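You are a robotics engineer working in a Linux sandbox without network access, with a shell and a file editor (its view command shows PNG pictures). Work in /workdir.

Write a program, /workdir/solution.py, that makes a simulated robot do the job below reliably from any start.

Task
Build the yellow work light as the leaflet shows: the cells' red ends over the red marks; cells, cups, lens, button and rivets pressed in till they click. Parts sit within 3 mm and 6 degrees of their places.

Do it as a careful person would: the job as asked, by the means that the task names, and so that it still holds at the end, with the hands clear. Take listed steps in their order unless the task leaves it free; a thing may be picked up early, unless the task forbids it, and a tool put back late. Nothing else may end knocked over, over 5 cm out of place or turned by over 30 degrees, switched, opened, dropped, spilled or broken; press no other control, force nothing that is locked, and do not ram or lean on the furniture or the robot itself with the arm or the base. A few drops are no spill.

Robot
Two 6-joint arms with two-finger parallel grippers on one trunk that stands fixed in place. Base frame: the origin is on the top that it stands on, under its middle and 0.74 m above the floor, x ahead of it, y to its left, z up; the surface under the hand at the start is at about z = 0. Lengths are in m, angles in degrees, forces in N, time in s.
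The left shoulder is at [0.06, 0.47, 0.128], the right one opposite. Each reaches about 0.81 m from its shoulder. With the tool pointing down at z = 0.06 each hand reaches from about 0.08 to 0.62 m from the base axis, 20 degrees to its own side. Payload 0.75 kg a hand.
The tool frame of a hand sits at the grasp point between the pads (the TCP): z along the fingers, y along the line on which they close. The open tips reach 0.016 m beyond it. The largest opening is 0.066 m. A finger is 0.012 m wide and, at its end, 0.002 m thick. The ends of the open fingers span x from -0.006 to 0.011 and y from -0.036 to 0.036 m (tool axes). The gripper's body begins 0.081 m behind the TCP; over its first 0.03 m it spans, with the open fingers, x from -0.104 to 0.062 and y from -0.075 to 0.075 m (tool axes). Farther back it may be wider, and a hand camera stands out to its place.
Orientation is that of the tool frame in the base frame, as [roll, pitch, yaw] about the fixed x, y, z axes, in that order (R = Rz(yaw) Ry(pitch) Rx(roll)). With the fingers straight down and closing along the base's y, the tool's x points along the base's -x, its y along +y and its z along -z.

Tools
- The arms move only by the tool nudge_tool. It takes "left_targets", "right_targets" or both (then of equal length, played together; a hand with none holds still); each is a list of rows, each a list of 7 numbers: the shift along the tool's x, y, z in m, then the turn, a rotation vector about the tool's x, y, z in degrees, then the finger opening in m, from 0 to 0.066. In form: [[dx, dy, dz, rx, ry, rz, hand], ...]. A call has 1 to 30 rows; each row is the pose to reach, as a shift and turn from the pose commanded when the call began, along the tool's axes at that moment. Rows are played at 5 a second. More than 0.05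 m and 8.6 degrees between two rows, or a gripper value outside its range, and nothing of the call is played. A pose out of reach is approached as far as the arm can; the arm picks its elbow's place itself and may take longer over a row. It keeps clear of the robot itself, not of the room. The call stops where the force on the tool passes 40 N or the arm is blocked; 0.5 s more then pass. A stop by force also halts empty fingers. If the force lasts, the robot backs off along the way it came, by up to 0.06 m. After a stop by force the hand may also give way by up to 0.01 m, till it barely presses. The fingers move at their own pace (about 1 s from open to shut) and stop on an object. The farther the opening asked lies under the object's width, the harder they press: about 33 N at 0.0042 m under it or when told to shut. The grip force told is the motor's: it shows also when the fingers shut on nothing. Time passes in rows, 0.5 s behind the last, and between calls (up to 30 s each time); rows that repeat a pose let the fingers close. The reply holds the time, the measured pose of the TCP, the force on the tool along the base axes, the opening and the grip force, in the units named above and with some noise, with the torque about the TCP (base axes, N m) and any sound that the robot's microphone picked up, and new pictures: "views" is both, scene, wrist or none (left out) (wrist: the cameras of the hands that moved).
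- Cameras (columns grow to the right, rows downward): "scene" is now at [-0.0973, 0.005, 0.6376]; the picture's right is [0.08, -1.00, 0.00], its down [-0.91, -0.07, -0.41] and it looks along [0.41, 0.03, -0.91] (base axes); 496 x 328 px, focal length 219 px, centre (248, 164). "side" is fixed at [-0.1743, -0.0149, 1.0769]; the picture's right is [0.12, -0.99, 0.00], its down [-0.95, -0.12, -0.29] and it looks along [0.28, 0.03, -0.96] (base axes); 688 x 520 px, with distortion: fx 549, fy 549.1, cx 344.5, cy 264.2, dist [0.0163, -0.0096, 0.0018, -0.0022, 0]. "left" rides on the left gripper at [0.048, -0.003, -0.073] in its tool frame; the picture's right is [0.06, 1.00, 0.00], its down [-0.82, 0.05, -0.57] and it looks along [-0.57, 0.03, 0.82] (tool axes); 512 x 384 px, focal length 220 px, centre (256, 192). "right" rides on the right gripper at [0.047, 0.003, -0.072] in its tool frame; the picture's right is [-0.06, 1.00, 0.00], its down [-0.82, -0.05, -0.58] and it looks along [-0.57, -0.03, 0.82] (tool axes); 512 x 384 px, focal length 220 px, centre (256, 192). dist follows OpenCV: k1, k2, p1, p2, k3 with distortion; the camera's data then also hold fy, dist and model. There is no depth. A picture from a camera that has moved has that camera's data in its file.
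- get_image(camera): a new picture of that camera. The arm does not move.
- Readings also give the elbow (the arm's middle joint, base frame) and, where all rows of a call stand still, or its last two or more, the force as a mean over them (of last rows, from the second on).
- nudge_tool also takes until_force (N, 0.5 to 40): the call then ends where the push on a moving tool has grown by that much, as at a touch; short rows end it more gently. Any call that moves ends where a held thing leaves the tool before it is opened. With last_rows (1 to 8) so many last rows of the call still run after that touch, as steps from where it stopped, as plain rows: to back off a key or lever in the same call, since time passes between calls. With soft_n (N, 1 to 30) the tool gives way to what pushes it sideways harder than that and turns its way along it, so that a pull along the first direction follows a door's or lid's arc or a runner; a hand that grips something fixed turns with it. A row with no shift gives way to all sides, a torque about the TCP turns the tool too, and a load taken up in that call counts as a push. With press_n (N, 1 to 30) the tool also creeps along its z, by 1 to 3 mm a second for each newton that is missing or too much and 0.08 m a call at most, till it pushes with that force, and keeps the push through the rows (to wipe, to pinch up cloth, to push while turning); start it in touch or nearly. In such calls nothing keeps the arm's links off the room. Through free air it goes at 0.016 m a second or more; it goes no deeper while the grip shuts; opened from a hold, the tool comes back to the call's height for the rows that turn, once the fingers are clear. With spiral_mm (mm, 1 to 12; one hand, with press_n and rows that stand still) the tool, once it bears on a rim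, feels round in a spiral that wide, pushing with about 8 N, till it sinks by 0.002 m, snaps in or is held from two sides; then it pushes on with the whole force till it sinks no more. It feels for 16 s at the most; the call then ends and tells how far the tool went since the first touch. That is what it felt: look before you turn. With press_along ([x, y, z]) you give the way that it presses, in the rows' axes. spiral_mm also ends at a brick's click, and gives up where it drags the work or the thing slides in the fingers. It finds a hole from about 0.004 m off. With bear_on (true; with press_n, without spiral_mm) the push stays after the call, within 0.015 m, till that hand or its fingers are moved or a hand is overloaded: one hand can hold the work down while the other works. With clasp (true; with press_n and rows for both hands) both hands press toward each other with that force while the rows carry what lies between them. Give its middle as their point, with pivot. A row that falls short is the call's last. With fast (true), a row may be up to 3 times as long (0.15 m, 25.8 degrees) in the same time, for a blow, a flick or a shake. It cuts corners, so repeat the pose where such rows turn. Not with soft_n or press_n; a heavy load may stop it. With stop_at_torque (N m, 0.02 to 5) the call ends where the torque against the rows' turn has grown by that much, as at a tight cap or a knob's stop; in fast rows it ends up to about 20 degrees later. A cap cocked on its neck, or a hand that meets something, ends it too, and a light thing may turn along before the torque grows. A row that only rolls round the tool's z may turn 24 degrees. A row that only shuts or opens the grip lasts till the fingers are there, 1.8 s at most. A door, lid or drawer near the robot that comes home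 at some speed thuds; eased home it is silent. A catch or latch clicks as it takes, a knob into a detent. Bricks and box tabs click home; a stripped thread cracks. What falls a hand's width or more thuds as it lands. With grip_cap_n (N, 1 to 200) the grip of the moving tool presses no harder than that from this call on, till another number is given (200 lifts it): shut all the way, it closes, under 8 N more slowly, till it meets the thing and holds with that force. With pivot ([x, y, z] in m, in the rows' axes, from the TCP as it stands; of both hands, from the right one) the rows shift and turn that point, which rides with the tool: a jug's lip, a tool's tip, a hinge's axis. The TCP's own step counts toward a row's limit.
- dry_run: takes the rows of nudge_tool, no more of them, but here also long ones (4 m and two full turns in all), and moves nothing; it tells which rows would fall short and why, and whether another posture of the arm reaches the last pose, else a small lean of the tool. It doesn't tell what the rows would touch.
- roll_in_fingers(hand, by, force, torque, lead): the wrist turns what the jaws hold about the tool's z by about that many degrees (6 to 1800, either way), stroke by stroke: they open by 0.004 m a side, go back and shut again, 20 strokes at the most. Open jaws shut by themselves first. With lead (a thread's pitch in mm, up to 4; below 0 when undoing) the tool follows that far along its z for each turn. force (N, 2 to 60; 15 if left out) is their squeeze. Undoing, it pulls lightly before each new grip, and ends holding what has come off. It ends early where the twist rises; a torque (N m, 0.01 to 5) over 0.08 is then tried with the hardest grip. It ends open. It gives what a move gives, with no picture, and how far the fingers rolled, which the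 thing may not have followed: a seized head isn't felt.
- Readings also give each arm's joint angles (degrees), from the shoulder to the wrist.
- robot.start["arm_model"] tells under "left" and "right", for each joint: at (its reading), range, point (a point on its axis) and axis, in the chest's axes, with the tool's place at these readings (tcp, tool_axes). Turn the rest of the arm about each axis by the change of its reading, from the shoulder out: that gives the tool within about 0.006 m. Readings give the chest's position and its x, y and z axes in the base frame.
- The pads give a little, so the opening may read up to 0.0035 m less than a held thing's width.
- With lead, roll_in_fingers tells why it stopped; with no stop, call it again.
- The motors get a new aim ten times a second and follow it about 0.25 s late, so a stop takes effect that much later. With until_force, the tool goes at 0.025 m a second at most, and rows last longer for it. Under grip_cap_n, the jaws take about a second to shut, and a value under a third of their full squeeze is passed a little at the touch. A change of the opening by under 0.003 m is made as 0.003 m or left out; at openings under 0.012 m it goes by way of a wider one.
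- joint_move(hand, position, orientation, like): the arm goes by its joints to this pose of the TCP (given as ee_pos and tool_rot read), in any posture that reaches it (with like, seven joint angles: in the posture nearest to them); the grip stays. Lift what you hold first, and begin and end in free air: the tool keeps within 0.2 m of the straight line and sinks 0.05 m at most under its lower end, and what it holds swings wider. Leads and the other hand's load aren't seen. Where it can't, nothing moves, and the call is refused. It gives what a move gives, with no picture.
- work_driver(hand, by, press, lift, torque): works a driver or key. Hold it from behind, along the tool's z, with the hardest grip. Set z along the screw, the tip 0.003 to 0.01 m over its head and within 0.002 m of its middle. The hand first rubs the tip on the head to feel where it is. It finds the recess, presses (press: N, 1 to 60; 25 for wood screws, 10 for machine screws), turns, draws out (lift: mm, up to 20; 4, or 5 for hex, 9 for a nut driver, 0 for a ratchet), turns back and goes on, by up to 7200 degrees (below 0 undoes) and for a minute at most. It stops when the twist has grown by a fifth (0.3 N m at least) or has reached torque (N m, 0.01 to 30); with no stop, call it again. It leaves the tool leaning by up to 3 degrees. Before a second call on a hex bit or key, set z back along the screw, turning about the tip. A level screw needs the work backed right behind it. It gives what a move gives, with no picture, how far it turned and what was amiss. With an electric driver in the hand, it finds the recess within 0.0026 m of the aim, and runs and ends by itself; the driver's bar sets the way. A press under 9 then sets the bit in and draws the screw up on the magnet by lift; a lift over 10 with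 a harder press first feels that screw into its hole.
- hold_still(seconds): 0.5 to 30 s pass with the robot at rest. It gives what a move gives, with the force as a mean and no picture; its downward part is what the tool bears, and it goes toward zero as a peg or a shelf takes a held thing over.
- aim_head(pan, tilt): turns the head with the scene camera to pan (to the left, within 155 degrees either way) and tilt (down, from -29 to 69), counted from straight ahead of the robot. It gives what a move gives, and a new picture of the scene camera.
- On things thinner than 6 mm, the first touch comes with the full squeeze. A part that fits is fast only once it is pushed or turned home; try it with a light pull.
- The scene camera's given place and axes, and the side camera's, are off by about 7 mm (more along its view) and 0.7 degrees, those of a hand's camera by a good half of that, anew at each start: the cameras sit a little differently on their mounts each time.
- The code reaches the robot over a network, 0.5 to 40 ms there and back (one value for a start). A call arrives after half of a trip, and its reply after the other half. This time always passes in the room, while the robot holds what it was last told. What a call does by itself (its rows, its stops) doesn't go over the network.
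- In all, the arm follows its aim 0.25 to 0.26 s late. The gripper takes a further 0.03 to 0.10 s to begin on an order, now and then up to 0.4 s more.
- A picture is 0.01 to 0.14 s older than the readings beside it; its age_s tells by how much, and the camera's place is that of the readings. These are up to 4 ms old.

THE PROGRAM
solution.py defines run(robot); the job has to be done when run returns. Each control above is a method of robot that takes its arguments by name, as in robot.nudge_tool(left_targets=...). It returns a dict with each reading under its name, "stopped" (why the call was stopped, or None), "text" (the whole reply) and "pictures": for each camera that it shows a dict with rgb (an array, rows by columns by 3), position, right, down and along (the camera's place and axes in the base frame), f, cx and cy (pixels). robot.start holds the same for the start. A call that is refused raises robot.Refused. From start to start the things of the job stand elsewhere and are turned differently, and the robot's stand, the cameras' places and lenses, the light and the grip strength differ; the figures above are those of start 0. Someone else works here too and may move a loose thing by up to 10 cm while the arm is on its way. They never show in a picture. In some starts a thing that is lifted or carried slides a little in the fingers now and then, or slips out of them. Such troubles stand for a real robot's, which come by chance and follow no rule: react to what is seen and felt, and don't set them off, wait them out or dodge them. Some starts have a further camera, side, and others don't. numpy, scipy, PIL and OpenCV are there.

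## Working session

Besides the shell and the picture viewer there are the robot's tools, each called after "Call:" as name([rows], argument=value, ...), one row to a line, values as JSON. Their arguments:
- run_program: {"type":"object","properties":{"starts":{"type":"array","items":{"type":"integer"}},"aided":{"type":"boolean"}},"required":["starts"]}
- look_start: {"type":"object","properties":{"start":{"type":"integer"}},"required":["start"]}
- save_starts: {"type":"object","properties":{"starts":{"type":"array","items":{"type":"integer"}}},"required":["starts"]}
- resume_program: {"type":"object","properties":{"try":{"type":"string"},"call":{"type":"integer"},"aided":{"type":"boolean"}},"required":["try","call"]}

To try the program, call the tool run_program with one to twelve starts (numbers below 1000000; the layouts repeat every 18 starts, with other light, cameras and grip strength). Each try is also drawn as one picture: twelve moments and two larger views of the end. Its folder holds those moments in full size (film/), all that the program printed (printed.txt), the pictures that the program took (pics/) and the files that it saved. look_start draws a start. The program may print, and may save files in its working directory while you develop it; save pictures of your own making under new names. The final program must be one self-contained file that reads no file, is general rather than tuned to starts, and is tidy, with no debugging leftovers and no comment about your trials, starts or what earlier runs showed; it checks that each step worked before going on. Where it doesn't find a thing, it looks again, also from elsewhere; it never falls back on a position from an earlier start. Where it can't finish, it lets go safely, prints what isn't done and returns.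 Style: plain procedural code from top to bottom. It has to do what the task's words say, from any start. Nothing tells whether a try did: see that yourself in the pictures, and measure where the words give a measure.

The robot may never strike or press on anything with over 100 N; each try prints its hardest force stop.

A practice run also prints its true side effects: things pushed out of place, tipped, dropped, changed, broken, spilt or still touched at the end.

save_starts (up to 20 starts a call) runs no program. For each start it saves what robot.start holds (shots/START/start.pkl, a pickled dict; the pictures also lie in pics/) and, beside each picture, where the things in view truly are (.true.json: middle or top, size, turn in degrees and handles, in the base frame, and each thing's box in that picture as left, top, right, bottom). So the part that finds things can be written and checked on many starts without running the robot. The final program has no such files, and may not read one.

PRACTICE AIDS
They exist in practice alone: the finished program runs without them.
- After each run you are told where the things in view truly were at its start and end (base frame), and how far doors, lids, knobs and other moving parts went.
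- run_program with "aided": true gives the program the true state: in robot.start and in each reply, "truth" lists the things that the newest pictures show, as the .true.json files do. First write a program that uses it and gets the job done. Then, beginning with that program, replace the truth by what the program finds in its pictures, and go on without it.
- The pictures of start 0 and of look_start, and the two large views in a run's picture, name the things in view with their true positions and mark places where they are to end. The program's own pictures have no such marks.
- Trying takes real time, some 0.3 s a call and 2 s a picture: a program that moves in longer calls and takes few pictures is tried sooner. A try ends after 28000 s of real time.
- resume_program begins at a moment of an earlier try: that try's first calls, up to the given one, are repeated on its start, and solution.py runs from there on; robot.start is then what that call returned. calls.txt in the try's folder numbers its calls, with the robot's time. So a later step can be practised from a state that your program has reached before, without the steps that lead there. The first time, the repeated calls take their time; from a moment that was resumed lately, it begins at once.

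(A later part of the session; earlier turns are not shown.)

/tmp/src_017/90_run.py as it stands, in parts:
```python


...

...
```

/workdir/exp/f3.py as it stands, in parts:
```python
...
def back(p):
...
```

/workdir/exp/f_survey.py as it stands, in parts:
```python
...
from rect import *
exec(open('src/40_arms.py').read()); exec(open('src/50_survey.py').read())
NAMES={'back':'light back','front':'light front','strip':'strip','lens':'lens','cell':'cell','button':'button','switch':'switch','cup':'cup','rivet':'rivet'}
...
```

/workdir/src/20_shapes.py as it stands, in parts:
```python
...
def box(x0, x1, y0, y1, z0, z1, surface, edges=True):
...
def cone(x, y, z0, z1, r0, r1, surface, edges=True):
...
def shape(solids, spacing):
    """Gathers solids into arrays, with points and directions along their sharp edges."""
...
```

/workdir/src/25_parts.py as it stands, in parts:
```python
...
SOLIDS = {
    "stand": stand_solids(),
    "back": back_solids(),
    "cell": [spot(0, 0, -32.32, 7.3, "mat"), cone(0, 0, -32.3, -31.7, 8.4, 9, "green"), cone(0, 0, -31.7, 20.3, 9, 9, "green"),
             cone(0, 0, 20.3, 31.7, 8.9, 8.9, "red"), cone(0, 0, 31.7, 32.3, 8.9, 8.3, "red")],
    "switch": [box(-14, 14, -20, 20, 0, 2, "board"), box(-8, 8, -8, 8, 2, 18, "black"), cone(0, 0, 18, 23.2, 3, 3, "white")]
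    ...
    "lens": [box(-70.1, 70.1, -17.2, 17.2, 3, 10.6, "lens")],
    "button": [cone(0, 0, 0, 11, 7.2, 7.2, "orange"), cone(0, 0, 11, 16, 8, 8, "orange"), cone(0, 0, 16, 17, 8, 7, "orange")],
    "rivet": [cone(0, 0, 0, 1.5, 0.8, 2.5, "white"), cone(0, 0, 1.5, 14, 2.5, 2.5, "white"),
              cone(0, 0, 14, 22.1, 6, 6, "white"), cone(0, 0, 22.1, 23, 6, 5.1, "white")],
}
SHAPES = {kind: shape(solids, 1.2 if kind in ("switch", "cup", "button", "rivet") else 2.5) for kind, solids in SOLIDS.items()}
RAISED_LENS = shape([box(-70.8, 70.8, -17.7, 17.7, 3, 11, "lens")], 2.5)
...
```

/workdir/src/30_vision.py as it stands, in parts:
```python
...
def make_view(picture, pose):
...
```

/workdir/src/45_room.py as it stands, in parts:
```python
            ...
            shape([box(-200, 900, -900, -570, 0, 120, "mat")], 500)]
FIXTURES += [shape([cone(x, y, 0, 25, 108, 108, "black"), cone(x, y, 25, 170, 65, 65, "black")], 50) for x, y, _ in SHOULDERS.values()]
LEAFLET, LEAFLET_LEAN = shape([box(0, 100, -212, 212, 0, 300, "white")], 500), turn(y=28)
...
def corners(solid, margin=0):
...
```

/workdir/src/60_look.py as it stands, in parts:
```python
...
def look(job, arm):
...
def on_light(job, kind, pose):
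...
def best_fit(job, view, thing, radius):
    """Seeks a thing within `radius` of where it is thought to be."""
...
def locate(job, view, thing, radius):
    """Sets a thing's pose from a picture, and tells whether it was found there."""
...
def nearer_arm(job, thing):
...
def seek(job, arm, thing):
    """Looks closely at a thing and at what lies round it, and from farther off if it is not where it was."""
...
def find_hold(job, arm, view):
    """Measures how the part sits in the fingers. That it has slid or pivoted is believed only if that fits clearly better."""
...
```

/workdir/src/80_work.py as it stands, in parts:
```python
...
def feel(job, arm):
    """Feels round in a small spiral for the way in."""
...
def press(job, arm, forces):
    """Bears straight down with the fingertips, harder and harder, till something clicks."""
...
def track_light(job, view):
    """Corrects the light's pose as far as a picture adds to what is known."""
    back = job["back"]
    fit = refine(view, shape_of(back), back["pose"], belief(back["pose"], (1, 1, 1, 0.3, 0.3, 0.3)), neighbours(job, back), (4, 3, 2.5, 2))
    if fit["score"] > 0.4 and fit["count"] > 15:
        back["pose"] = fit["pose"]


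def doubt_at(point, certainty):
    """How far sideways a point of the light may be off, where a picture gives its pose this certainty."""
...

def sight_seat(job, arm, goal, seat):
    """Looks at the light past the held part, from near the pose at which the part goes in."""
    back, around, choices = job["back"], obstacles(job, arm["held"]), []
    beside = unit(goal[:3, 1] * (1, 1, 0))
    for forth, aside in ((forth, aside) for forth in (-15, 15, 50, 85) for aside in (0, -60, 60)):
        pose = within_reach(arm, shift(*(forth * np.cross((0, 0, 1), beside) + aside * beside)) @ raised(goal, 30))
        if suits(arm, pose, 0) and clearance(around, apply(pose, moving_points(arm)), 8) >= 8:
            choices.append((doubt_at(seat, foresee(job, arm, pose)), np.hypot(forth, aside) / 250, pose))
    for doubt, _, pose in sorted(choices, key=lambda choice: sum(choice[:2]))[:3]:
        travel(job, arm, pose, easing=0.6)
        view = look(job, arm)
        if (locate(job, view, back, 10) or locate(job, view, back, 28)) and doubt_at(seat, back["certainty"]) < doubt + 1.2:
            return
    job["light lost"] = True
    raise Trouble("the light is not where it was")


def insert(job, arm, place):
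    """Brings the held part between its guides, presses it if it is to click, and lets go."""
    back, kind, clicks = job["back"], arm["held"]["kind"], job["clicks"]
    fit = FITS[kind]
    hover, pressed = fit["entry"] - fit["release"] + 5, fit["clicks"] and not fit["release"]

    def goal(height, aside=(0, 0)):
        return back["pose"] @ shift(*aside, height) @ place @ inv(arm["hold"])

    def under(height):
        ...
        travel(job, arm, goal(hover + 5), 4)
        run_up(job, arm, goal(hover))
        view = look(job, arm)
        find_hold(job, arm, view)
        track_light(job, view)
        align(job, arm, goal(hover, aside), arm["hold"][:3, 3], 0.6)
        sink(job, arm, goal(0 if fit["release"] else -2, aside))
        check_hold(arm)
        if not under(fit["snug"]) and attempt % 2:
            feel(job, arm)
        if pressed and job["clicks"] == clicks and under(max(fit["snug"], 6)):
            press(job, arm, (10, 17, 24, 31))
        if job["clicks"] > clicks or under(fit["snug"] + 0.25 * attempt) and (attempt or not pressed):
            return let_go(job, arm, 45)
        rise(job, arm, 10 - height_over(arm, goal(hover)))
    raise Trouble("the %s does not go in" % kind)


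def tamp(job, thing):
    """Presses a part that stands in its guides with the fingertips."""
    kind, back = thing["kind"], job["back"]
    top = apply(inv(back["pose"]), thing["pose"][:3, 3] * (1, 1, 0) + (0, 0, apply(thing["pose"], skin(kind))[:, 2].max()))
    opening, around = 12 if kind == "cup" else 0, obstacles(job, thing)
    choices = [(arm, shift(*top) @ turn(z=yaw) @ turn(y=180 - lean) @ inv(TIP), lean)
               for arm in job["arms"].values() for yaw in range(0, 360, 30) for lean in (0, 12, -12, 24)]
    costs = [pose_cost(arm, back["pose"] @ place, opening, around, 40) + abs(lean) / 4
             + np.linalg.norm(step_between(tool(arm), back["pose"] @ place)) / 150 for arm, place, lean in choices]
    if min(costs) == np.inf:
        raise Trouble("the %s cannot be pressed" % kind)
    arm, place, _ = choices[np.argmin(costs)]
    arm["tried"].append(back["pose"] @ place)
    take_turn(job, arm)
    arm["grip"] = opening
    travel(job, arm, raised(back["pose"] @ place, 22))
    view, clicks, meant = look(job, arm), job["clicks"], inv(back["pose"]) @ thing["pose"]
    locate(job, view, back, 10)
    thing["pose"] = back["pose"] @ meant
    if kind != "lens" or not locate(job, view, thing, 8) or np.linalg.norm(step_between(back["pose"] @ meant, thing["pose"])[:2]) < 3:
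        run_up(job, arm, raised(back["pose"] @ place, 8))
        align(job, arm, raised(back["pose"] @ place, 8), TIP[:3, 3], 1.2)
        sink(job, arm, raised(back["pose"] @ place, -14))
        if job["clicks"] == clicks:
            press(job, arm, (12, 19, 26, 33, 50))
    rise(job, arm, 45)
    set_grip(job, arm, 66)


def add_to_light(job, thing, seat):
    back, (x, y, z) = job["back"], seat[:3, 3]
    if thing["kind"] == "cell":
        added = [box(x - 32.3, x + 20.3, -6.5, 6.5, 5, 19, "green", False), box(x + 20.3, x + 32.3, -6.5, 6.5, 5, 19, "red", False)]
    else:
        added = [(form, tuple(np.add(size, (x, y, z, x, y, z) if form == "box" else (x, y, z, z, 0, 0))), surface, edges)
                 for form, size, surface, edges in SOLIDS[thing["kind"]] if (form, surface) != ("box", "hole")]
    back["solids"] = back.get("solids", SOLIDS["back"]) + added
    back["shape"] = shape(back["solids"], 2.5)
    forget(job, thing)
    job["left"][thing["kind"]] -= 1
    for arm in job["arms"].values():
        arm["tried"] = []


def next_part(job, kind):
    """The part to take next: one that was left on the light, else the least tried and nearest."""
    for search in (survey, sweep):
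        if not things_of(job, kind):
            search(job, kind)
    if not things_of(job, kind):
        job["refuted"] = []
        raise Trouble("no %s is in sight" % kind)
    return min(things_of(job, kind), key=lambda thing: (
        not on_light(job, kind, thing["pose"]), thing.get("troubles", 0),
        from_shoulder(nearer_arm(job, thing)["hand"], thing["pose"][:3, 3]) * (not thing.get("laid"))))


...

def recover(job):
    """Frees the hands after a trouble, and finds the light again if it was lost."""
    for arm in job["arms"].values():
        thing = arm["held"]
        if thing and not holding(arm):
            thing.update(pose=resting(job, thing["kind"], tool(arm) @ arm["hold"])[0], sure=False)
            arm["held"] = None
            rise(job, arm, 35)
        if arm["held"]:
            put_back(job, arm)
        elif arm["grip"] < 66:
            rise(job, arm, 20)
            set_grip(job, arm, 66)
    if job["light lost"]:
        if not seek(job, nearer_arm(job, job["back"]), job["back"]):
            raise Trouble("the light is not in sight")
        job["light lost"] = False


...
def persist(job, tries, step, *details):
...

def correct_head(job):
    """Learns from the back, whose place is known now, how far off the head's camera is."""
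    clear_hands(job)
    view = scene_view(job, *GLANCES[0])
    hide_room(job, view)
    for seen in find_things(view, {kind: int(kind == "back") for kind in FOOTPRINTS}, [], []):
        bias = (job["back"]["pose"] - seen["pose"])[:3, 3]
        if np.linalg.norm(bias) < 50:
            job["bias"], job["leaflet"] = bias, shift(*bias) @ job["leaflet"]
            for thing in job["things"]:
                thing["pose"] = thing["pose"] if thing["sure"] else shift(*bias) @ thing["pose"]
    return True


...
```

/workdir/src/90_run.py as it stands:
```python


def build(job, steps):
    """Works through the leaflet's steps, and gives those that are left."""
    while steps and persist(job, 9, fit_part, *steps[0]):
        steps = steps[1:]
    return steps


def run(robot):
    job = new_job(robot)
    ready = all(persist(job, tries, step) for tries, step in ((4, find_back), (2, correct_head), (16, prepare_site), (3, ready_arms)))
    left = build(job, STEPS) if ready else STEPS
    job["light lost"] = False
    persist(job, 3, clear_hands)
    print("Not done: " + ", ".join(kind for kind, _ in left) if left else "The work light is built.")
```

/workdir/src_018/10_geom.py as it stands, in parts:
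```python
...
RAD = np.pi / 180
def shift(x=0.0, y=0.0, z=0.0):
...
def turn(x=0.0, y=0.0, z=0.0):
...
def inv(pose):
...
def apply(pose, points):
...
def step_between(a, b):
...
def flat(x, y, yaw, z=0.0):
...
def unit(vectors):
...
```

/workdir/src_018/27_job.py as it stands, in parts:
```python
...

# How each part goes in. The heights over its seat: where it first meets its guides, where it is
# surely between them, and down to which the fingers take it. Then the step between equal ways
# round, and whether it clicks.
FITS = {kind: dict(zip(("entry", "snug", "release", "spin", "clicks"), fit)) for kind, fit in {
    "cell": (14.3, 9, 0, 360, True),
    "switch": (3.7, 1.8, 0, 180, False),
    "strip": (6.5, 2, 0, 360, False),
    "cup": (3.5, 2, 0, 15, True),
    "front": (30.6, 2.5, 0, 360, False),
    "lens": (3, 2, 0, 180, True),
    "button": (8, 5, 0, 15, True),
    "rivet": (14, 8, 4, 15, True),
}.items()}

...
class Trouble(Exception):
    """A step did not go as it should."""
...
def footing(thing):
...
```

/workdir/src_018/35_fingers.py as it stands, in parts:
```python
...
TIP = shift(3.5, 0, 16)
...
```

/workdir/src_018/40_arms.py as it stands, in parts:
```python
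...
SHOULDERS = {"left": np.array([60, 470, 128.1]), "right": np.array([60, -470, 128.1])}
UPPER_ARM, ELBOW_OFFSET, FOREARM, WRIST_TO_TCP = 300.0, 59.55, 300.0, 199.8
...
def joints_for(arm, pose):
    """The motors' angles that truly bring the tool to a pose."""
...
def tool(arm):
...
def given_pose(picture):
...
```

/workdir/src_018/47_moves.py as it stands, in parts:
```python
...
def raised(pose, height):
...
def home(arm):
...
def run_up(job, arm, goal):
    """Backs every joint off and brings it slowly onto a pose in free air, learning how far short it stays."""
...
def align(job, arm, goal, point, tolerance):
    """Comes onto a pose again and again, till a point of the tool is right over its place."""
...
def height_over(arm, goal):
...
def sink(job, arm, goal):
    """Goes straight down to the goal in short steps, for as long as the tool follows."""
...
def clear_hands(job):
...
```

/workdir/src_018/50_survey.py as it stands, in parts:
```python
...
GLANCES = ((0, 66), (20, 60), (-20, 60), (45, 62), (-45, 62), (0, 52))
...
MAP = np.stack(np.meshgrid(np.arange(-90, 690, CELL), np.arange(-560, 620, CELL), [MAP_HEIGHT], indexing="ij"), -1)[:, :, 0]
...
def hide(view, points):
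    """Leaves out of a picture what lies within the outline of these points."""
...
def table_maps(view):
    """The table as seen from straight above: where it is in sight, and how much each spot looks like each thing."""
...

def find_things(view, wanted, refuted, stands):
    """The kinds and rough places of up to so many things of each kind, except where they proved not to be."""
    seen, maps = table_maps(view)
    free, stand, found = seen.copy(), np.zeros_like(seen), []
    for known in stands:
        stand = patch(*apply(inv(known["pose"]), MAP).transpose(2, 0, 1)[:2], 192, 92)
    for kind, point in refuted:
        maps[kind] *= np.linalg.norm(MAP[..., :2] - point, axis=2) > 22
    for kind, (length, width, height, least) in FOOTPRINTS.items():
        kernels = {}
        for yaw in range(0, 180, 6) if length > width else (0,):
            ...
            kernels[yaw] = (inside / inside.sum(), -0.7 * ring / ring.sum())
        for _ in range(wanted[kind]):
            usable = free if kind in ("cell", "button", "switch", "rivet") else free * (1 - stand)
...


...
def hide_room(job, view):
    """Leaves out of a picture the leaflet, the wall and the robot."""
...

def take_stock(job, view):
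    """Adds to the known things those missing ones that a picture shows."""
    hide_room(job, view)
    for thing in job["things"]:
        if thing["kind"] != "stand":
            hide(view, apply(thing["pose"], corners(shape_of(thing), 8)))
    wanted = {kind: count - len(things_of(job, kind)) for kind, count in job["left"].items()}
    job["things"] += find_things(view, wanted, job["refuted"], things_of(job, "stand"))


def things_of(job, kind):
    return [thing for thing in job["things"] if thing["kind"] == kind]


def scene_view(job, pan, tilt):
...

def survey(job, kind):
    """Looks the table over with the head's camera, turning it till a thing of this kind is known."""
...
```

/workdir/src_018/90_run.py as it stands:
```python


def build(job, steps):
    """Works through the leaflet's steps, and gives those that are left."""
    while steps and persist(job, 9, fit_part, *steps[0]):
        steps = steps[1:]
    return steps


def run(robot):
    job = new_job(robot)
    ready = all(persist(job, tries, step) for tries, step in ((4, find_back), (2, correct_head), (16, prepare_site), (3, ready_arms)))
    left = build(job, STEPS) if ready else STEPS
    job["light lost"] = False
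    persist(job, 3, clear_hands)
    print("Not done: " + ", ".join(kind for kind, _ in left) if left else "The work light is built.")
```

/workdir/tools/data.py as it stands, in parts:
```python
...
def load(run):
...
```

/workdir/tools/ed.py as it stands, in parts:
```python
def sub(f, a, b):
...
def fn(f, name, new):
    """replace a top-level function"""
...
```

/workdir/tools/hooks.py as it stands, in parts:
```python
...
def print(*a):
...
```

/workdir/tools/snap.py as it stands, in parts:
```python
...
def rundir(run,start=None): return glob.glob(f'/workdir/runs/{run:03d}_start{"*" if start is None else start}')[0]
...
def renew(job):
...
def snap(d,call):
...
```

```bash
cd /workdir; python3 /tmp/rv2.py 18 44 45 46 47 50 51 52 53 55 | cut -c1-200
```

```text
44:505 r0 l59 reach544 ok   al -0.1,0.1,0.1 | -0.5,0.5,10.3/4 -0.6,0.2,8.3/8 -1.8,0.8,1.6/4 -1.8,0.8,-0.1/4 
44:547 r1 l59 reach582 ok   al -0.4,-0.6,2.1 | -0.5,-0.1,10.2/4 0.2,0.8,5.6/4 0.3,0.5,0.5/4 
44:589 r2 l60 reach512 ok   al -0.5,0.3,-1.4 | -1.0,0.2,7.6/4 -0.6,-0.2,2.4/4 -0.4,0.1,2.0/8 
44:631 r3 l59 reach389 ok   al -0.3,-0.5,-0.1 | -0.8,-0.1,9.4/5 -0.1,0.0,2.4/6 -0.1,0.4,1.1/8 -0.2,0.5,1.0/11 
45:807 r0 l59 reach481 MISS al -0.0,-0.7,-0.7 | 0.8,0.4,11.2/7 1.6,0.4,11.1/12 
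45:816 r0 l59 reach482 ok   al 0.3,-0.3,0.4 | -0.5,-1.0,8.7/4 -0.2,-0.5,2.6/6 -0.2,-0.8,-0.3/4 
45:853 r1 l70 reach493 MISS al -0.1,0.4,-1.6 | -0.4,0.2,9.3/6 -0.4,0.6,9.2/11 
45:862 r1 l69 reach494 MISS al 0.0,-0.5,-1.3 | -1.1,-0.3,6.1/4 -1.3,-0.1,5.6/11 feel -0.4,-0.3,-5.9
45:903 r2 l60 reach277 ok   al -0.5,-0.2,0.8 | 0.2,0.6,8.8/4 0.5,0.1,2.5/6 0.3,0.1,0.4/6 
45:937 r3 l69 reach681 ok   al -0.9,-0.1,-1.3 | -1.0,0.2,6.0/4 -1.0,0.5,0.7/4 
46:467 r0 l59 reach392 ok   al -0.3,-0.1,-0.6 | 0.4,-0.5,8.5/6 -0.2,-0.3,2.6/5 0.2,0.2,-0.7/5 
46:507 r1 l60 reach428 MISS al 0.1,0.4,0.0 | 0.1,0.5,11.6/8 0.4,1.8,11.3/10 
46:518 r1 l60 reach430 MISS al 0.1,-0.3,-0.2 | -0.2,0.6,11.0/7 0.7,2.7,11.4/11 feel 1.5,1.9,-11.7
46:559 r2 l58 reach519 ok   al -0.3,0.6,-0.7 | 0.1,0.7,8.9/4 0.5,0.7,1.9/5 0.6,0.4,0.4/4 
46:596 r3 l69 reach522 MISS al -0.3,-0.1,-0.5 | 0.2,0.4,9.5/4 0.4,0.0,5.5/7 0.6,-0.1,5.4/11 
46:607 r3 l69 reach522 MISS al 0.2,-1.2,1.5 | -0.1,0.2,9.9/4 0.1,-0.3,9.2/9 0.8,-0.9,9.0/12 feel -2.0,0.1,-9.5
47:506 r0 l59 reach423 ok   al 0.2,-0.6,0.5 | 0.9,0.4,9.5/4 0.3,0.7,2.8/5 0.1,0.4,-0.1/5 
47:544 r1 l59 reach387 MISS al 0.0,-0.4,-1.0 | 0.7,-1.0,11.2/8 2.5,-1.1,10.9/14 
47:553 r1 l59 reach389 ok   al 0.3,0.7,-0.3 | 0.6,1.6,9.3/6 0.6,1.5,2.8/4 0.5,1.4,0.4/5 
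47:587 r2 l60 reach543 ok   al -0.3,0.1,0.4 | -0.6,0.5,8.8/4 -0.9,0.6,3.3/4 -0.9,0.6,0.2/4 
47:622 r3 l59 reach565 ok   al -0.1,-0.3,0.9 | -0.4,-0.2,8.9/4 -0.3,-0.1,2.7/3 -0.3,0.0,-0.8/4 
50:481 r0 l60 reach514 MISS al -0.3,-0.2,-0.8 | -0.1,0.0,13.2/9 -0.3,0.7,12.9/11 
50:490 r0 l60 reach513 MISS al 0.4,-0.0,-0.8 | 0.5,0.6,13.6/8 feel -1.6,-0.1,-12.2
50:552 r1 l44 reach548 MISS al -0.1,-0.1,1.7 | 0.1,0.6,13.8/7 -0.0,1.2,13.6/10 
50:563 r1 l44 reach548 MISS al 0.2,0.1,-0.3 | 0.1,0.3,14.4/11 feel -2.7,1.5,-12.4
50:600 r2 l59 reach390 MISS al -0.6,0.1,-0.1 | 1.2,-0.3,11.9/8 2.8,-0.5,11.4/14 
50:610 r2 l60 reach392 ok   al 0.4,-0.1,-0.0 | 0.0,0.1,8.8/5 0.5,0.2,3.0/5 -0.5,0.1,-0.2/5 
50:648 r3 l59 reach428 ok   al 0.4,-0.4,0.2 | -0.0,0.7,9.2/4 0.4,-1.1,8.0/11 1.0,-2.3,6.9/4 0.3,-1.7,0.5/6 
51:482 r0 l45 reach525 MISS al -0.5,-0.3,0.0 | 0.1,0.8,9.0/4 0.5,0.1,6.1/8 1.1,-1.1,5.9/12 
51:492 r0 l45 reach526 ok   al -0.4,0.3,-2.3 | 0.4,-0.3,6.9/5 -0.2,-0.1,0.2/5 
51:572 r1 l44 reach487 MISS al -0.2,0.4,-1.0 | 0.7,-0.5,12.6/9 1.6,-0.8,12.1/13 
51:581 r1 l44 reach489 MISS al 0.4,-0.7,0.8 | 0.8,-0.1,11.9/7 2.5,-0.5,11.8/11 feel 0.4,-0.2,-9.0
51:624 r2 l60 reach382 MISS al 0.1,0.5,0.1 | 1.8,-0.6,12.9/9 3.5,-1.0,12.9/13 
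51:633 r2 l60 reach383 MISS al 0.4,-0.5,-0.4 | 0.6,-1.2,12.1/10 1.9,-1.3,11.9/15 feel -1.0,1.2,-11.9
51:775 r3 l45 reach415 MISS al 0.3,0.1,0.4 | 1.1,-0.3,12.5/10 1.7,-1.0,12.0/15 
51:784 r3 l45 reach415 ok   al 0.3,-0.6,-0.0 | -0.1,0.4,8.6/5 0.1,0.4,3.6/4 0.2,0.3,0.8/6 
52:474 r0 l59 reach422 ok   al -0.1,0.8,0.3 | 0.1,0.4,9.8/5 -0.4,-0.9,3.4/5 -0.1,-0.8,0.4/7 
52:517 r1 l59 reach388 ok   al -0.1,0.1,-0.3 | -0.2,0.2,9.5/6 -0.4,-0.0,2.2/6 -0.5,0.2,1.1/5 -0.7,-0.0,0.2/8 
52:554 r2 l45 reach545 MISS al 0.3,-0.4,-0.6 | 0.2,0.3,13.7/8 
52:562 r2 l45 reach546 ok   al -0.1,-0.5,-1.4 | -0.4,0.1,6.7/2 -0.7,0.3,3.1/3 -0.6,0.2,1.6/5 -0.4,0.3,1.6/6 
52:601 r3 l59 reach513 MISS al -0.1,-0.2,0.1 | 1.1,0.9,13.9/10 1.3,1.2,13.8/11 
52:612 r3 l59 reach513 MISS al 0.4,0.7,-0.5 | 0.9,1.3,14.4/8 feel 0.6,-5.1,-1.1
52:625 r3 l59 reach513 MISS al 0.1,0.3,-0.5 | 0.1,1.4,13.9/9 0.3,1.7,13.9/10 
52:634 r3 l59 reach513 MISS al 0.0,-0.2,-1.2 | 0.8,1.3,13.2/8 feel -4.0,0.8,-3.3
52:645 r3 l60 reach515 MISS al -0.1,0.5,1.6 | 0.1,0.1,11.8/5 0.5,1.0,11.8/10 
52:655 r3 l60 reach516 MISS al -0.4,-0.3,-0.0 | 0.1,0.9,12.2/6 0.5,1.8,12.2/11 feel -4.4,1.2,-7.1
52:710 r3 l58 reach512 ok   al 0.1,0.5,0.4 | -1.2,-0.0,8.5/3 -0.6,-0.3,1.8/4 -0.3,0.2,0.2/4 
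53:598 r0 l59 reach481 ok   al 0.1,0.6,0.2 | -0.1,0.9,9.3/4 -0.3,0.3,3.9/4 -0.1,0.3,-0.5/5 
53:638 r1 l59 reach537 ok   al -0.6,0.3,-1.0 | 0.6,0.6,5.3/4 0.7,-0.1,1.1/3 0.7,0.1,0.5/4 
53:698 r2 l59 reach517 ok   al 0.2,0.7,0.5 | -0.8,-0.2,8.9/4 -0.1,0.1,3.0/6 -0.7,0.2,-0.2/5 
53:740 r3 l59 reach380 MISS al -0.5,0.1,-1.6 | 0.8,1.2,10.0/9 2.0,1.3,9.5/15 
53:751 r3 l59 reach380 ok   al 0.2,-0.1,0.6 | -0.1,-0.3,9.4/6 0.5,0.2,5.2/6 0.7,0.3,-0.2/6 
55:407 r0 l70 reach324 ok   al -0.7,-0.1,-0.7 | -0.2,0.7,8.3/4 0.2,-0.1,2.5/4 -0.1,0.2,0.0/4 
55:439 r1 l69 reach343 ok   al 0.2,0.1,-0.2 | 0.4,-0.3,9.1/4 -0.3,0.1,2.4/3 -0.4,0.3,0.6/4 
55:478 r2 l45 reach510 ok   al -0.3,-0.1,-0.2 | -0.8,-0.1,7.8/4 -0.3,0.1,2.4/5 -0.2,0.5,-0.4/5 
55:515 r3 l60 reach528 ok   al -0.1,0.0,0.8 | -0.4,-0.0,8.5/3 -0.8,0.2,2.1/3 -0.8,0.3,0.7/4 
```

```bash
cd /workdir; cat > /tmp/rv3.py <<'E'
import sys; A=sys.argv[1:]; sys.argv=['x']
exec(open('/workdir/tools/snap.py').read().split("if __name__")[0])
import re
run=int(A[0])
for st in map(int,A[1:]):
    d=rundir(run,st); L=open(d+'/trace.txt').read().split('\n'); step=-1; pend=None
    for i,l in enumerate(L):
        if ' STEP ' in l: step=int(l.split()[3])
        if step>=11 and 'fit rivet r9' in l:
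            c=int(l.split()[0]); job,arm,view=snap(d,c); T=tool(arm)
            th=min(things_of(job,'rivet'),key=lambda t:np.linalg.norm(t['pose'][:3,3]-T[:3,3]))
            P0=apply(th['pose'],(0,0,15)); f=best_fit(job,view,th,9); P1=apply(f['pose'],(0,0,15)); u=unit(P1-view['pose'][:3,3])
            pend=(c,np.degrees(np.arccos(-T[2,2])),(P0-P1)@u,(P0-P1)@T[:3,2]/(u@T[:3,2]),footing(dict(th,pose=f['pose']))[2,3],footing(th)[2,3])
        if step>=11 and '  track ' in l and '  hold ' in L[i-1] and pend:
            sk=[m for m in L[i:i+4] if '  sink ' in m]
            if not sk: continue
            pts=[np.array(re.split('[,/]',p),float) for p in sk[0].split(' sink ')[1].split(' miss')[0].split()]
            print(st,'%d lean %.0f iso %.1f aniso %.1f z %.1f z0 %.1f'%pend,'ok' if pts[-1][2]<5 else 'MISS %.1f'%(pts[-1][2]-10)); pend=None
E
python3 /tmp/rv3.py 18 44 45 46 47 50 51 52 53 55
```

```text
44 493 lean 30 iso -0.2 aniso -0.3 z -0.2 z0 0.0 ok
44 534 lean 30 iso 0.1 aniso 0.2 z 0.3 z0 0.1 ok
44 576 lean 30 iso 0.5 aniso 0.6 z 0.6 z0 0.0 ok
44 615 lean 30 iso 1.1 aniso 0.7 z -0.1 z0 -0.0 ok
45 794 lean 30 iso 0.5 aniso 0.4 z -0.1 z0 -0.1 MISS 1.1
45 842 lean 20 iso -0.0 aniso -0.3 z -0.1 z0 -0.0 MISS -0.8
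45 891 lean 30 iso 0.3 aniso 0.3 z 0.2 z0 0.0 ok
45 926 lean 20 iso 0.2 aniso 0.2 z 0.2 z0 -0.0 ok
46 455 lean 30 iso 0.3 aniso 0.2 z -0.0 z0 -0.0 ok
46 493 lean 30 iso 1.3 aniso 0.7 z -0.4 z0 0.0 MISS 1.3
46 548 lean 30 iso 0.6 aniso 0.5 z 0.2 z0 0.0 ok
46 585 lean 20 iso -0.0 aniso -0.2 z -0.1 z0 -0.0 MISS -4.6
47 495 lean 30 iso 0.9 aniso 0.7 z 0.2 z0 0.0 ok
47 532 lean 30 iso 0.5 aniso 0.2 z -0.2 z0 -0.0 MISS 0.9
47 575 lean 30 iso 1.4 aniso 0.7 z -0.5 z0 -0.0 ok
47 611 lean 30 iso 1.0 aniso 0.5 z -0.2 z0 -0.0 ok
50 468 lean 30 iso 2.2 aniso 1.6 z 6.2 z0 6.1 MISS 2.9
50 539 lean 45 iso 3.7 aniso 3.1 z -0.1 z0 -0.1 MISS 3.6
50 587 lean 30 iso 1.6 aniso 1.0 z -0.2 z0 -0.1 MISS 1.4
50 635 lean 30 iso 2.0 aniso 1.4 z -0.1 z0 -0.0 ok
51 469 lean 45 iso 0.4 aniso 0.2 z -0.5 z0 0.0 MISS -4.1
51 557 lean 45 iso -3.8 aniso -3.3 z -0.4 z0 -0.1 MISS 2.1
51 610 lean 30 iso 1.1 aniso 0.7 z -0.1 z0 0.0 MISS 2.9
51 760 lean 45 iso 2.0 aniso 1.4 z -0.6 z0 0.0 MISS 2.0
52 458 lean 30 iso 1.5 aniso 1.0 z -0.2 z0 -0.1 ok
52 501 lean 30 iso 1.5 aniso 0.8 z -0.4 z0 0.1 ok
52 541 lean 45 iso 2.3 aniso 1.8 z -0.7 z0 -0.1 MISS 3.7
52 588 lean 30 iso 2.2 aniso 1.4 z -0.4 z0 -0.1 MISS 3.8
52 696 lean 30 iso 0.7 aniso 0.5 z -0.1 z0 -0.1 ok
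53 585 lean 30 iso -0.3 aniso -0.1 z 0.2 z0 0.0 ok
53 625 lean 29 iso 0.9 aniso 1.6 z 0.8 z0 -0.0 ok
53 686 lean 30 iso 0.9 aniso 0.7 z 0.1 z0 -0.0 ok
53 727 lean 29 iso 9.1 aniso 6.2 z -0.1 z0 0.1 MISS -0.5
55 395 lean 20 iso 0.0 aniso 0.3 z -0.1 z0 -0.1 ok
55 428 lean 20 iso 0.4 aniso 0.5 z 6.1 z0 5.6 ok
55 465 lean 45 iso 1.0 aniso 0.7 z -0.4 z0 0.0 ok
55 503 lean 30 iso 1.5 aniso 1.1 z 0.0 z0 -0.1 ok
```

```bash
cd /workdir; cat > /tmp/e1.py <<'E'
exec(open('/workdir/tools/ed.py').read())
sub('25_parts.py','''    "button": [cone(0, 0, 0, 11''','''    "raised lens": [box(-70.8, 70.8, -17.7, 17.7, 3, 11, "lens")],
    "button": [cone(0, 0, 0, 11''')
sub('25_parts.py','''cone(0, 0, 22.1, 23, 6, 5.1, "white")],
''','''cone(0, 0, 22.1, 23, 6, 5.1, "white")],
    "upright rivet": [cone(0, 0, 14, 22, 6.1, 6.1, "black", False), cone(0, 0, 22, 23, 6.1, 5.7, "white")],
''')
s=open('/workdir/src/25_parts.py').read()
s=s[:s.index('SHAPES = {')]+'''SMALL = ("switch", "cup", "button", "rivet", "upright rivet")
SHAPES = {form: shape(solids, 1.2 if form in SMALL else 2.5) for form, solids in SOLIDS.items()}
'''
open('/workdir/src/25_parts.py','w').write(s)
fn('45_room.py','shape_of','''
def form_of(thing):
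    """Off the table the lens shows its rounded rim too, and an upright rivet's flank lies in the shade."""
    if thing["kind"] == "lens" and thing["pose"][2, 3] > 12:
        return "raised lens"
    if thing["kind"] == "rivet" and thing["pose"][2, 2] > 0.7:
        return "upright rivet"
    return thing["kind"]


def shape_of(thing):
    return thing.get("shape") or SHAPES[form_of(thing)]
''')
sub('45_room.py','cone(x, y, 25, 170, 65, 65, "black")','cone(x, y, 25, 170, 86, 86, "black")')
sub('80_work.py','''        added = [(form, tuple(np.add(size, (x, y, z, x, y, z) if form == "box" else (x, y, z, z, 0, 0))), surface, edges)
                 for form, size, surface, edges in SOLIDS[thing["kind"]] if (form, surface) != ("box", "hole")]''',
'''        added = [(kind, tuple(np.add(size, (x, y, z, x, y, z) if kind == "box" else (x, y, z, z, 0, 0))), surface, edges)
                 for kind, size, surface, edges in SOLIDS[form_of(thing)] if (kind, surface) != ("box", "hole")]''')
sub('27_job.py','''# How each part goes in. The heights over its seat: where it first meets its guides, where it is
# surely between them, and down to which the fingers take it. Then the step between equal ways
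# round, and whether it clicks.
FITS = {kind: dict(zip(("entry", "snug", "release", "spin", "clicks"), fit)) for kind, fit in {
    "cell": (14.3, 9, 0, 360, True),
    "switch": (3.7, 1.8, 0, 180, False),
    "strip": (6.5, 2, 0, 360, False),
    "cup": (3.5, 2, 0, 15, True),
    "front": (30.6, 2.5, 0, 360, False),
    "lens": (3, 2, 0, 180, True),
    "button": (8, 5, 0, 15, True),
    "rivet": (14, 8, 4, 15, True),
''','''# How each part goes in. The heights over its seat: where it first meets its guides, where it is
# surely between them, where it may be let go, and down to which the fingers take it. Then the
# step between equal ways round, and whether it clicks.
FITS = {kind: dict(zip(("entry", "guided", "snug", "release", "spin", "clicks"), fit)) for kind, fit in {
    "cell": (14.3, 9, 1.5, 0, 360, True),
    "switch": (3.7, 1.8, 1.8, 0, 180, False),
    "strip": (6.5, 2, 2, 0, 360, False),
    "cup": (3.5, 2, 2, 0, 15, True),
    "front": (30.6, 2.5, 2.5, 0, 360, False),
    "lens": (3, 2, 2, 0, 180, True),
    "button": (8, 5, 5, 0, 15, True),
    "rivet": (14, 8, 8, 4, 15, True),
''')
sub('80_work.py','''def insert(job, arm, place):''','''def held_level(job, arm, place):
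    """Whether the held part is still level. One that has pivoted on a wall would jam if it were pressed."""
    find_hold(job, arm, look(job, arm))
    return (arm["held"]["pose"] @ inv(job["back"]["pose"] @ place))[2, 2] > np.cos(4 * RAD)


def correct_depth(arm, early):
    """A part that touches down too early lies farther along the camera's line of sight than was thought."""
    sight = unit((arm["hold"] - arm["mount"])[:3, 3])
    drop = -tool(arm)[2, :3] @ sight
    if drop > 0.5 and early > 0:
        arm["hold"] = shift(*sight * min(early, 4) / drop) @ arm["hold"]


def insert(job, arm, place):''')
sub('80_work.py','''        if not under(fit["snug"]) and attempt % 2:
            feel(job, arm)
        if pressed and job["clicks"] == clicks and under(max(fit["snug"], 6)):
            press(job, arm, (10, 17, 24, 31))
''','''        if not under(fit["guided"]) and attempt % 2:
            feel(job, arm)
        elif kind == "rivet":
            correct_depth(arm, height_over(arm, goal(hover - 5.5)))
        if pressed and job["clicks"] == clicks and under(max(fit["guided"], 6)) and (kind != "cell" or held_level(job, arm, place)):
            press(job, arm, (10, 17, 24, 31))
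''')
sub('80_work.py','''    view, clicks, meant = look(job, arm), job["clicks"], inv(back["pose"]) @ thing["pose"]
    locate(job, view, back, 10)
    thing["pose"] = back["pose"] @ meant
    if kind != "lens" or not locate(job, view, thing, 8) or np.linalg.norm(step_between(back["pose"] @ meant, thing["pose"])[:2]) < 3:
        run_up(job, arm, raised(back["pose"] @ place, 8))
        align(job, arm, raised(back["pose"] @ place, 8), TIP[:3, 3], 1.2)
        sink(job, arm, raised(back["pose"] @ place, -14))
        if job["clicks"] == clicks:
            press(job, arm, (12, 19, 26, 33, 50))
''','''    clicks, meant = job["clicks"], inv(back["pose"]) @ thing["pose"]
    find_light(job, look(job, arm))
    thing["pose"] = back["pose"] @ meant
    run_up(job, arm, raised(back["pose"] @ place, 8))
    align(job, arm, raised(back["pose"] @ place, 8), TIP[:3, 3], 1.2)
    sink(job, arm, raised(back["pose"] @ place, -14))
    if job["clicks"] == clicks:
        press(job, arm, (12, 19, 26, 33, 50))
''')
E
python3 /tmp/e1.py; grep -n "RAISED_LENS\|UPRIGHT_RIVET" -r src tools | head; grep -h "tamp" -A3 runs/01[78]_*/trace.txt | grep "fit back r10" | awk '{print $6,$7}' | sort | head -12
```

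```text
s0.48 n145
s0.64 n163
s0.65 n78
s0.66 n87
s0.68 n368
s0.68 n86
s0.69 n121
s0.74 n177
s0.75 n94
s0.76 n282
s0.76 n93
s0.77 n145
```

```bash
cd /workdir; cat > /tmp/e2.py <<'E'
exec(open('/workdir/tools/ed.py').read())
sub('80_work.py','min(early, 4)','min(early, 5)')
sub('80_work.py','''def sight_seat(job, arm, goal, seat):''','''def find_light(job, view):
    job["light lost"] = not (locate(job, view, job["back"], 10) or locate(job, view, job["back"], 28))
    return not job["light lost"]


def sight_seat(job, arm, goal, seat):''')
sub('80_work.py','''        view = look(job, arm)
        if (locate(job, view, back, 10) or locate(job, view, back, 28)) and doubt_at(seat, back["certainty"]) < doubt + 1.2:
            return
    job["light lost"] = True
    raise Trouble("the light is not where it was")''','''        if find_light(job, look(job, arm)) and doubt_at(seat, back["certainty"]) < doubt + 1.2:
            return
    raise Trouble("the %s's seat is not in sight" % arm["held"]["kind"])''')
sub('80_work.py','''    find_light(job, look(job, arm))
    thing["pose"] = back''','''    if not find_light(job, look(job, arm)):
        raise Trouble("the light is not where it was")
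    thing["pose"] = back''')
sub('80_work.py','''def recover(job):''','''def regain_light(job):
    """Finds the light again, with the head's camera if a hand's does not, and with it what lies on it."""
    back, before = job["back"], job["back"]["pose"]
    riders = [thing for thing in job["things"] if on_light(job, thing["kind"], thing["pose"])]
    if not seek(job, nearer_arm(job, back), back):
        back["pose"] = glimpse(job, "back" if job["left"]["front"] else "front", before)
        if not seek(job, nearer_arm(job, back), back):
            back["pose"] = before
            raise Trouble("the light is not in sight")
    for thing in riders:
        thing["pose"] = back["pose"] @ inv(before) @ thing["pose"]
    job["light lost"] = False


def recover(job):''')
sub('80_work.py','''        if not seek(job, nearer_arm(job, job["back"]), job["back"]):
            raise Trouble("the light is not in sight")
        job["light lost"] = False
''','''        regain_light(job)
''')
fn('80_work.py','correct_head','''
def correct_head(job):
    """Learns from the back, whose place is known now, how far off the head's camera is."""
    bias = (job["back"]["pose"] - glimpse(job, "back", job["back"]["pose"]))[:3, 3]
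    if np.linalg.norm(bias) < 50:
        job["bias"], job["leaflet"] = bias, shift(*bias) @ job["leaflet"]
        for thing in job["things"]:
            thing["pose"] = thing["pose"] if thing["sure"] else shift(*bias) @ thing["pose"]
    return True
''')
sub('80_work.py','''    for search in (survey, sweep):
''','''    misled = sum(kind == other for other, _ in job["refuted"]) % 4 > 1
    for search in (sweep, survey) if misled else (survey, sweep):
''')
sub('80_work.py','persist(job, 9, fit_part','persist(job, 14, fit_part')
fn('50_survey.py','take_stock','''
def take_stock(job, view):
    """Takes from a picture anew all the things that have not been made sure of."""
    hide_room(job, view)
    for thing in job["things"]:
        if thing["sure"] and thing["kind"] != "stand":
            hide(view, apply(thing["pose"], corners(shape_of(thing), 8)))
    seen, maps = table_maps(view)
    job["things"] = [thing for thing in job["things"] if thing["sure"]
                     or not seen.flat[np.linalg.norm(MAP - thing["pose"][:3, 3], axis=2).argmin()]]
    wanted = {kind: count - len(things_of(job, kind)) for kind, count in job["left"].items()}
    job["things"] += find_things(seen, maps, view, wanted, job["refuted"], things_of(job, "stand"))
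''')
sub('50_survey.py','''def find_things(view, wanted, refuted, stands):
    """The kinds and rough places of up to so many things of each kind, except where they proved not to be."""
    seen, maps = table_maps(view)
''','''def find_things(seen, maps, view, wanted, refuted=(), stands=()):
    """The kinds and rough places of up to so many things of each kind, except where they proved not to be."""
''')
sub('50_survey.py','range(wanted[kind])','range(wanted.get(kind, 0))')
sub('50_survey.py','''def survey(job, kind):''','''def glimpse(job, kind, otherwise):
    """The rough pose at which the head's camera sees a thing of this kind, if it sees one."""
    clear_hands(job)
    view = scene_view(job, *GLANCES[0])
    hide_room(job, view)
    found = find_things(*table_maps(view), view, {kind: 1})
    return found[0]["pose"] if found else otherwise


def survey(job, kind):''')
E
python3 /tmp/e2.py; ls runs/018_start54/ | head -50; ls runs/018_start54/pics | grep scene; tools/tr.sh 18 54 0 400 "stock|inspect cup|STEP" 330 | head -30; cat runs/018_start54/pics/$(ls runs/018_start54/pics | grep "scene.*json" | tail -1)
```

```text
calls.txt
ck_077.pkl
ck_107.pkl
ck_139.pkl
ck_167.pkl
ck_194.pkl
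ck_224.pkl
ck_252.pkl
ck_260.pkl
ck_290.pkl
ck_300.pkl
ck_311.pkl
ck_316.pkl
ck_325.pkl
ck_336.pkl
ck_348.pkl
ck_363.pkl
ck_378.pkl
film
film.png
pics
printed.txt
snaps.pkl
solution.py
trace.txt
000_scene.json
000_scene.png
008_scene.json
008_scene.png
032_scene.json
032_scene.png
334_scene.json
334_scene.png
335_scene.json
335_scene.png
336_scene.json
336_scene.png
344_scene.json
344_scene.png
345_scene.json
345_scene.png
346_scene.json
346_scene.png
347_scene.json
347_scene.png
355_scene.json
355_scene.png
356_scene.json
356_scene.png
357_scene.json
357_scene.png
358_scene.json
358_scene.png
359_scene.json
359_scene.png
360_scene.json
360_scene.png
361_scene.json
361_scene.png
369_scene.json
369_scene.png
370_scene.json
370_scene.png
371_scene.json
371_scene.png
372_scene.json
372_scene.png
380_scene.json
380_scene.png
381_scene.json
381_scene.png
382_scene.json
382_scene.png
383_scene.json
383_scene.png
384_scene.json
384_scene.png
392_scene.json
392_scene.png
393_scene.json
393_scene.png
394_scene.json
394_scene.png
395_scene.json
395_scene.png
396_scene.json
396_scene.png
397_scene.json
397_scene.png
407_scene.json
407_scene.png
408_scene.json
408_scene.png
409_scene.json
409_scene.png
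410_scene.json
410_scene.png
411_scene.json
411_scene.png
412_scene.json
412_scene.png
422_scene.json
422_scene.png
423_scene.json
423_scene.png
424_scene.json
424_scene.png
425_scene.json
425_scene.png
426_scene.json
426_scene.png
427_scene.json
427_scene.png
 7 11 stock leaf [479.2 -24.3 0.] back(309,-26) front(359,-282) stand(237,255) strip(284,-366) lens(414,124) cell(76,148) cell(150,50) button(369,236) switch(155,161) cup(41,-249) cup(181,-338) cup(455,-342) cup(304,155) rivet(321,339) rivet(422,-108) rivet(424,-92) rivet(71,355)
 77 159 STEP 0 cell
107 210 STEP 1 cell
139 262 STEP 2 switch
167 309 STEP 3 strip
194 357 STEP 4 cup
196 361 inspect cup True
224 404 STEP 5 cup
226 408 inspect cup True
252 447 STEP 6 cup
260 464 inspect cup False
260 464 STEP 6 cup
263 472 inspect cup True
290 516 STEP 7 cup
292 521 stock leaf [486.1 -30.6 0.] back(235,-36) front(369,-292) stand(246,244) lens(423,113) button(376,223) rivet(328,333) rivet(429,-115) rivet(431,-99) rivet(77,349)
293 522 stock leaf [486.1 -30.6 0.] back(235,-36) front(369,-292) stand(246,244) lens(423,113) button(376,223) rivet(328,333) rivet(429,-115) rivet(431,-99) rivet(77,349)
294 524 stock leaf [486.1 -30.6 0.] back(235,-36) front(369,-292) stand(246,244) lens(423,113) button(376,223) rivet(328,333) rivet(429,-115) rivet(431,-99) rivet(77,349) cup(23,-354)
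300 535 inspect cup False
300 535 STEP 7 cup
302 541 stock leaf [486.1 -30.6 0.] back(235,-36) front(369,-292) stand(246,244) lens(423,113) button(376,223) rivet(328,333) rivet(429,-115) rivet(431,-99) rivet(77,349)
303 542 stock leaf [486.1 -30.6 0.] back(235,-36) front(369,-292) stand(246,244) lens(423,113) button(376,223) rivet(328,333) rivet(429,-115) rivet(431,-99) rivet(77,349)
304 544 stock leaf [486.1 -30.6 0.] back(235,-36) front(369,-292) stand(246,244) lens(423,113) button(376,223) rivet(328,333) rivet(429,-115) rivet(431,-99) rivet(77,349)
305 546 stock leaf [486.1 -30.6 0.] back(235,-36) front(369,-292) stand(246,244) lens(423,113) button(376,223) rivet(328,333) rivet(429,-115) rivet(431,-99) rivet(77,349) cup(13,358)
311 556 inspect cup False
311 556 STEP 7 cup
313 562 stock leaf [486.1 -30.6 0.] back(235,-36) front(369,-292) stand(246,244) lens(423,113) button(376,223) rivet(328,333) rivet(429,-115) rivet(431,-99) rivet(72,342)
314 563 stock leaf [486.1 -30.6 0.] back(235,-36) front(369,-292) stand(246,244) lens(423,113) button(376,223) rivet(328,333) rivet(429,-115) rivet(431,-99) rivet(72,342)
315 565 stock leaf [486.1 -30.6 0.] back(235,-36) front(369,-292) stand(246,244) lens(423,113) button(376,223) rivet(328,333) rivet(429,-115) rivet(431,-99) rivet(72,342)
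316 567 stock leaf [486.1 -30.6 0.] back(235,-36) front(369,-292) stand(246,244) lens(423,113) button(376,223) rivet(328,333) rivet(429,-115) rivet(431,-99) rivet(72,342) cup(-50,-107)
316 567 inspect cup False
{"position": [-0.0798, -0.0, 0.655], "right": [-0.001, -1.0, 0.0], "down": [-0.788, 0.0008, -0.6157], "along": [0.6157, -0.0006, -0.788], "f": 215.0, "cx": 248.0, "cy": 164.0, "age_s": 0.037}Traceback (most recent call last):
  File "/tmp/e2.py", line 54, in <module>
    sub('80_work.py','persist(job, 9, fit_part','persist(job, 14, fit_part')
    ~~~^^^^^^^^^^^^^^^^^^^^^^^^^^^^^^^^^^^^^^^^^^^^^^^^^^^^^^^^^^^^^^^^^^^^^
  File "<string>", line 3, in sub
AssertionError: ('/workdir/src/80_work.py', 0, 'persist(job, 9, fit_part')
```

```bash
cd /workdir; python3 - <<'E'
s=open('/tmp/e2.py').read()
s="exec(open('/workdir/tools/ed.py').read())\n"+s[s.index("sub('80_work.py','persist(job, 9"):].replace("sub('80_work.py','persist","sub('90_run.py','persist")
exec(s)
E
cat > /tmp/sv.py <<'E'
import sys,json; A=sys.argv[1:]; sys.argv=['x']
exec(open('/workdir/tools/snap.py').read().split("if __name__")[0])
d=rundir(int(A[0]),int(A[1])); n,c,st=pickle.load(open(f'{d}/ck_{A[2]}.pkl','rb')); job=pickle.loads(st); renew(job)
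for arm in job['arms'].values(): arm['joints']=joints_for(arm,home(arm))
for p in A[3:]:
    pic=json.load(open(f'{d}/pics/{p}_scene.json')); pic['rgb']=cv2.imread(f'{d}/pics/{p}_scene.png')[:,:,::-1]
    view=make_view(pic,shift(*job['bias'])@given_pose(pic))
    for hand,arm in job['arms'].items(): arm['elbow']=apply(shift(*SHOULDERS[hand])@turn(z=arm['joints'][0])@turn(y=arm['joints'][1]),(ELBOW_OFFSET,0,UPPER_ARM))
    take_stock(job,view); print(' '.join('%s%s(%.0f,%.0f)' % (t['kind'],'' if t['sure'] else '?', *footing(t)[:2, 3]) for t in job['things']))
im=cv2.resize(cv2.imread(f'{d}/pics/{A[3]}_scene.png'),None,fx=3,fy=3,interpolation=cv2.INTER_CUBIC); cv2.imwrite('/workdir/v/a.png',im[150:800])
E
python3 /tmp/sv.py 18 54 290 334 335 336
```

```text
back(235,-36) front(369,-292) stand(246,244) lens(423,113) button(376,223) cup?(420,-106) rivet?(327,333) rivet?(77,349) rivet?(321,159) rivet?(307,144)
back(235,-36) front(369,-292) stand(246,244) lens(423,113) button(376,223) cup?(416,-109) rivet?(323,327) rivet?(72,343) rivet?(301,142) rivet?(317,154)
back(235,-36) front(369,-292) stand(246,244) lens(423,113) button(376,223) cup?(426,-102) rivet?(335,341) rivet?(311,151) rivet?(325,165) rivet?(79,355)
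```

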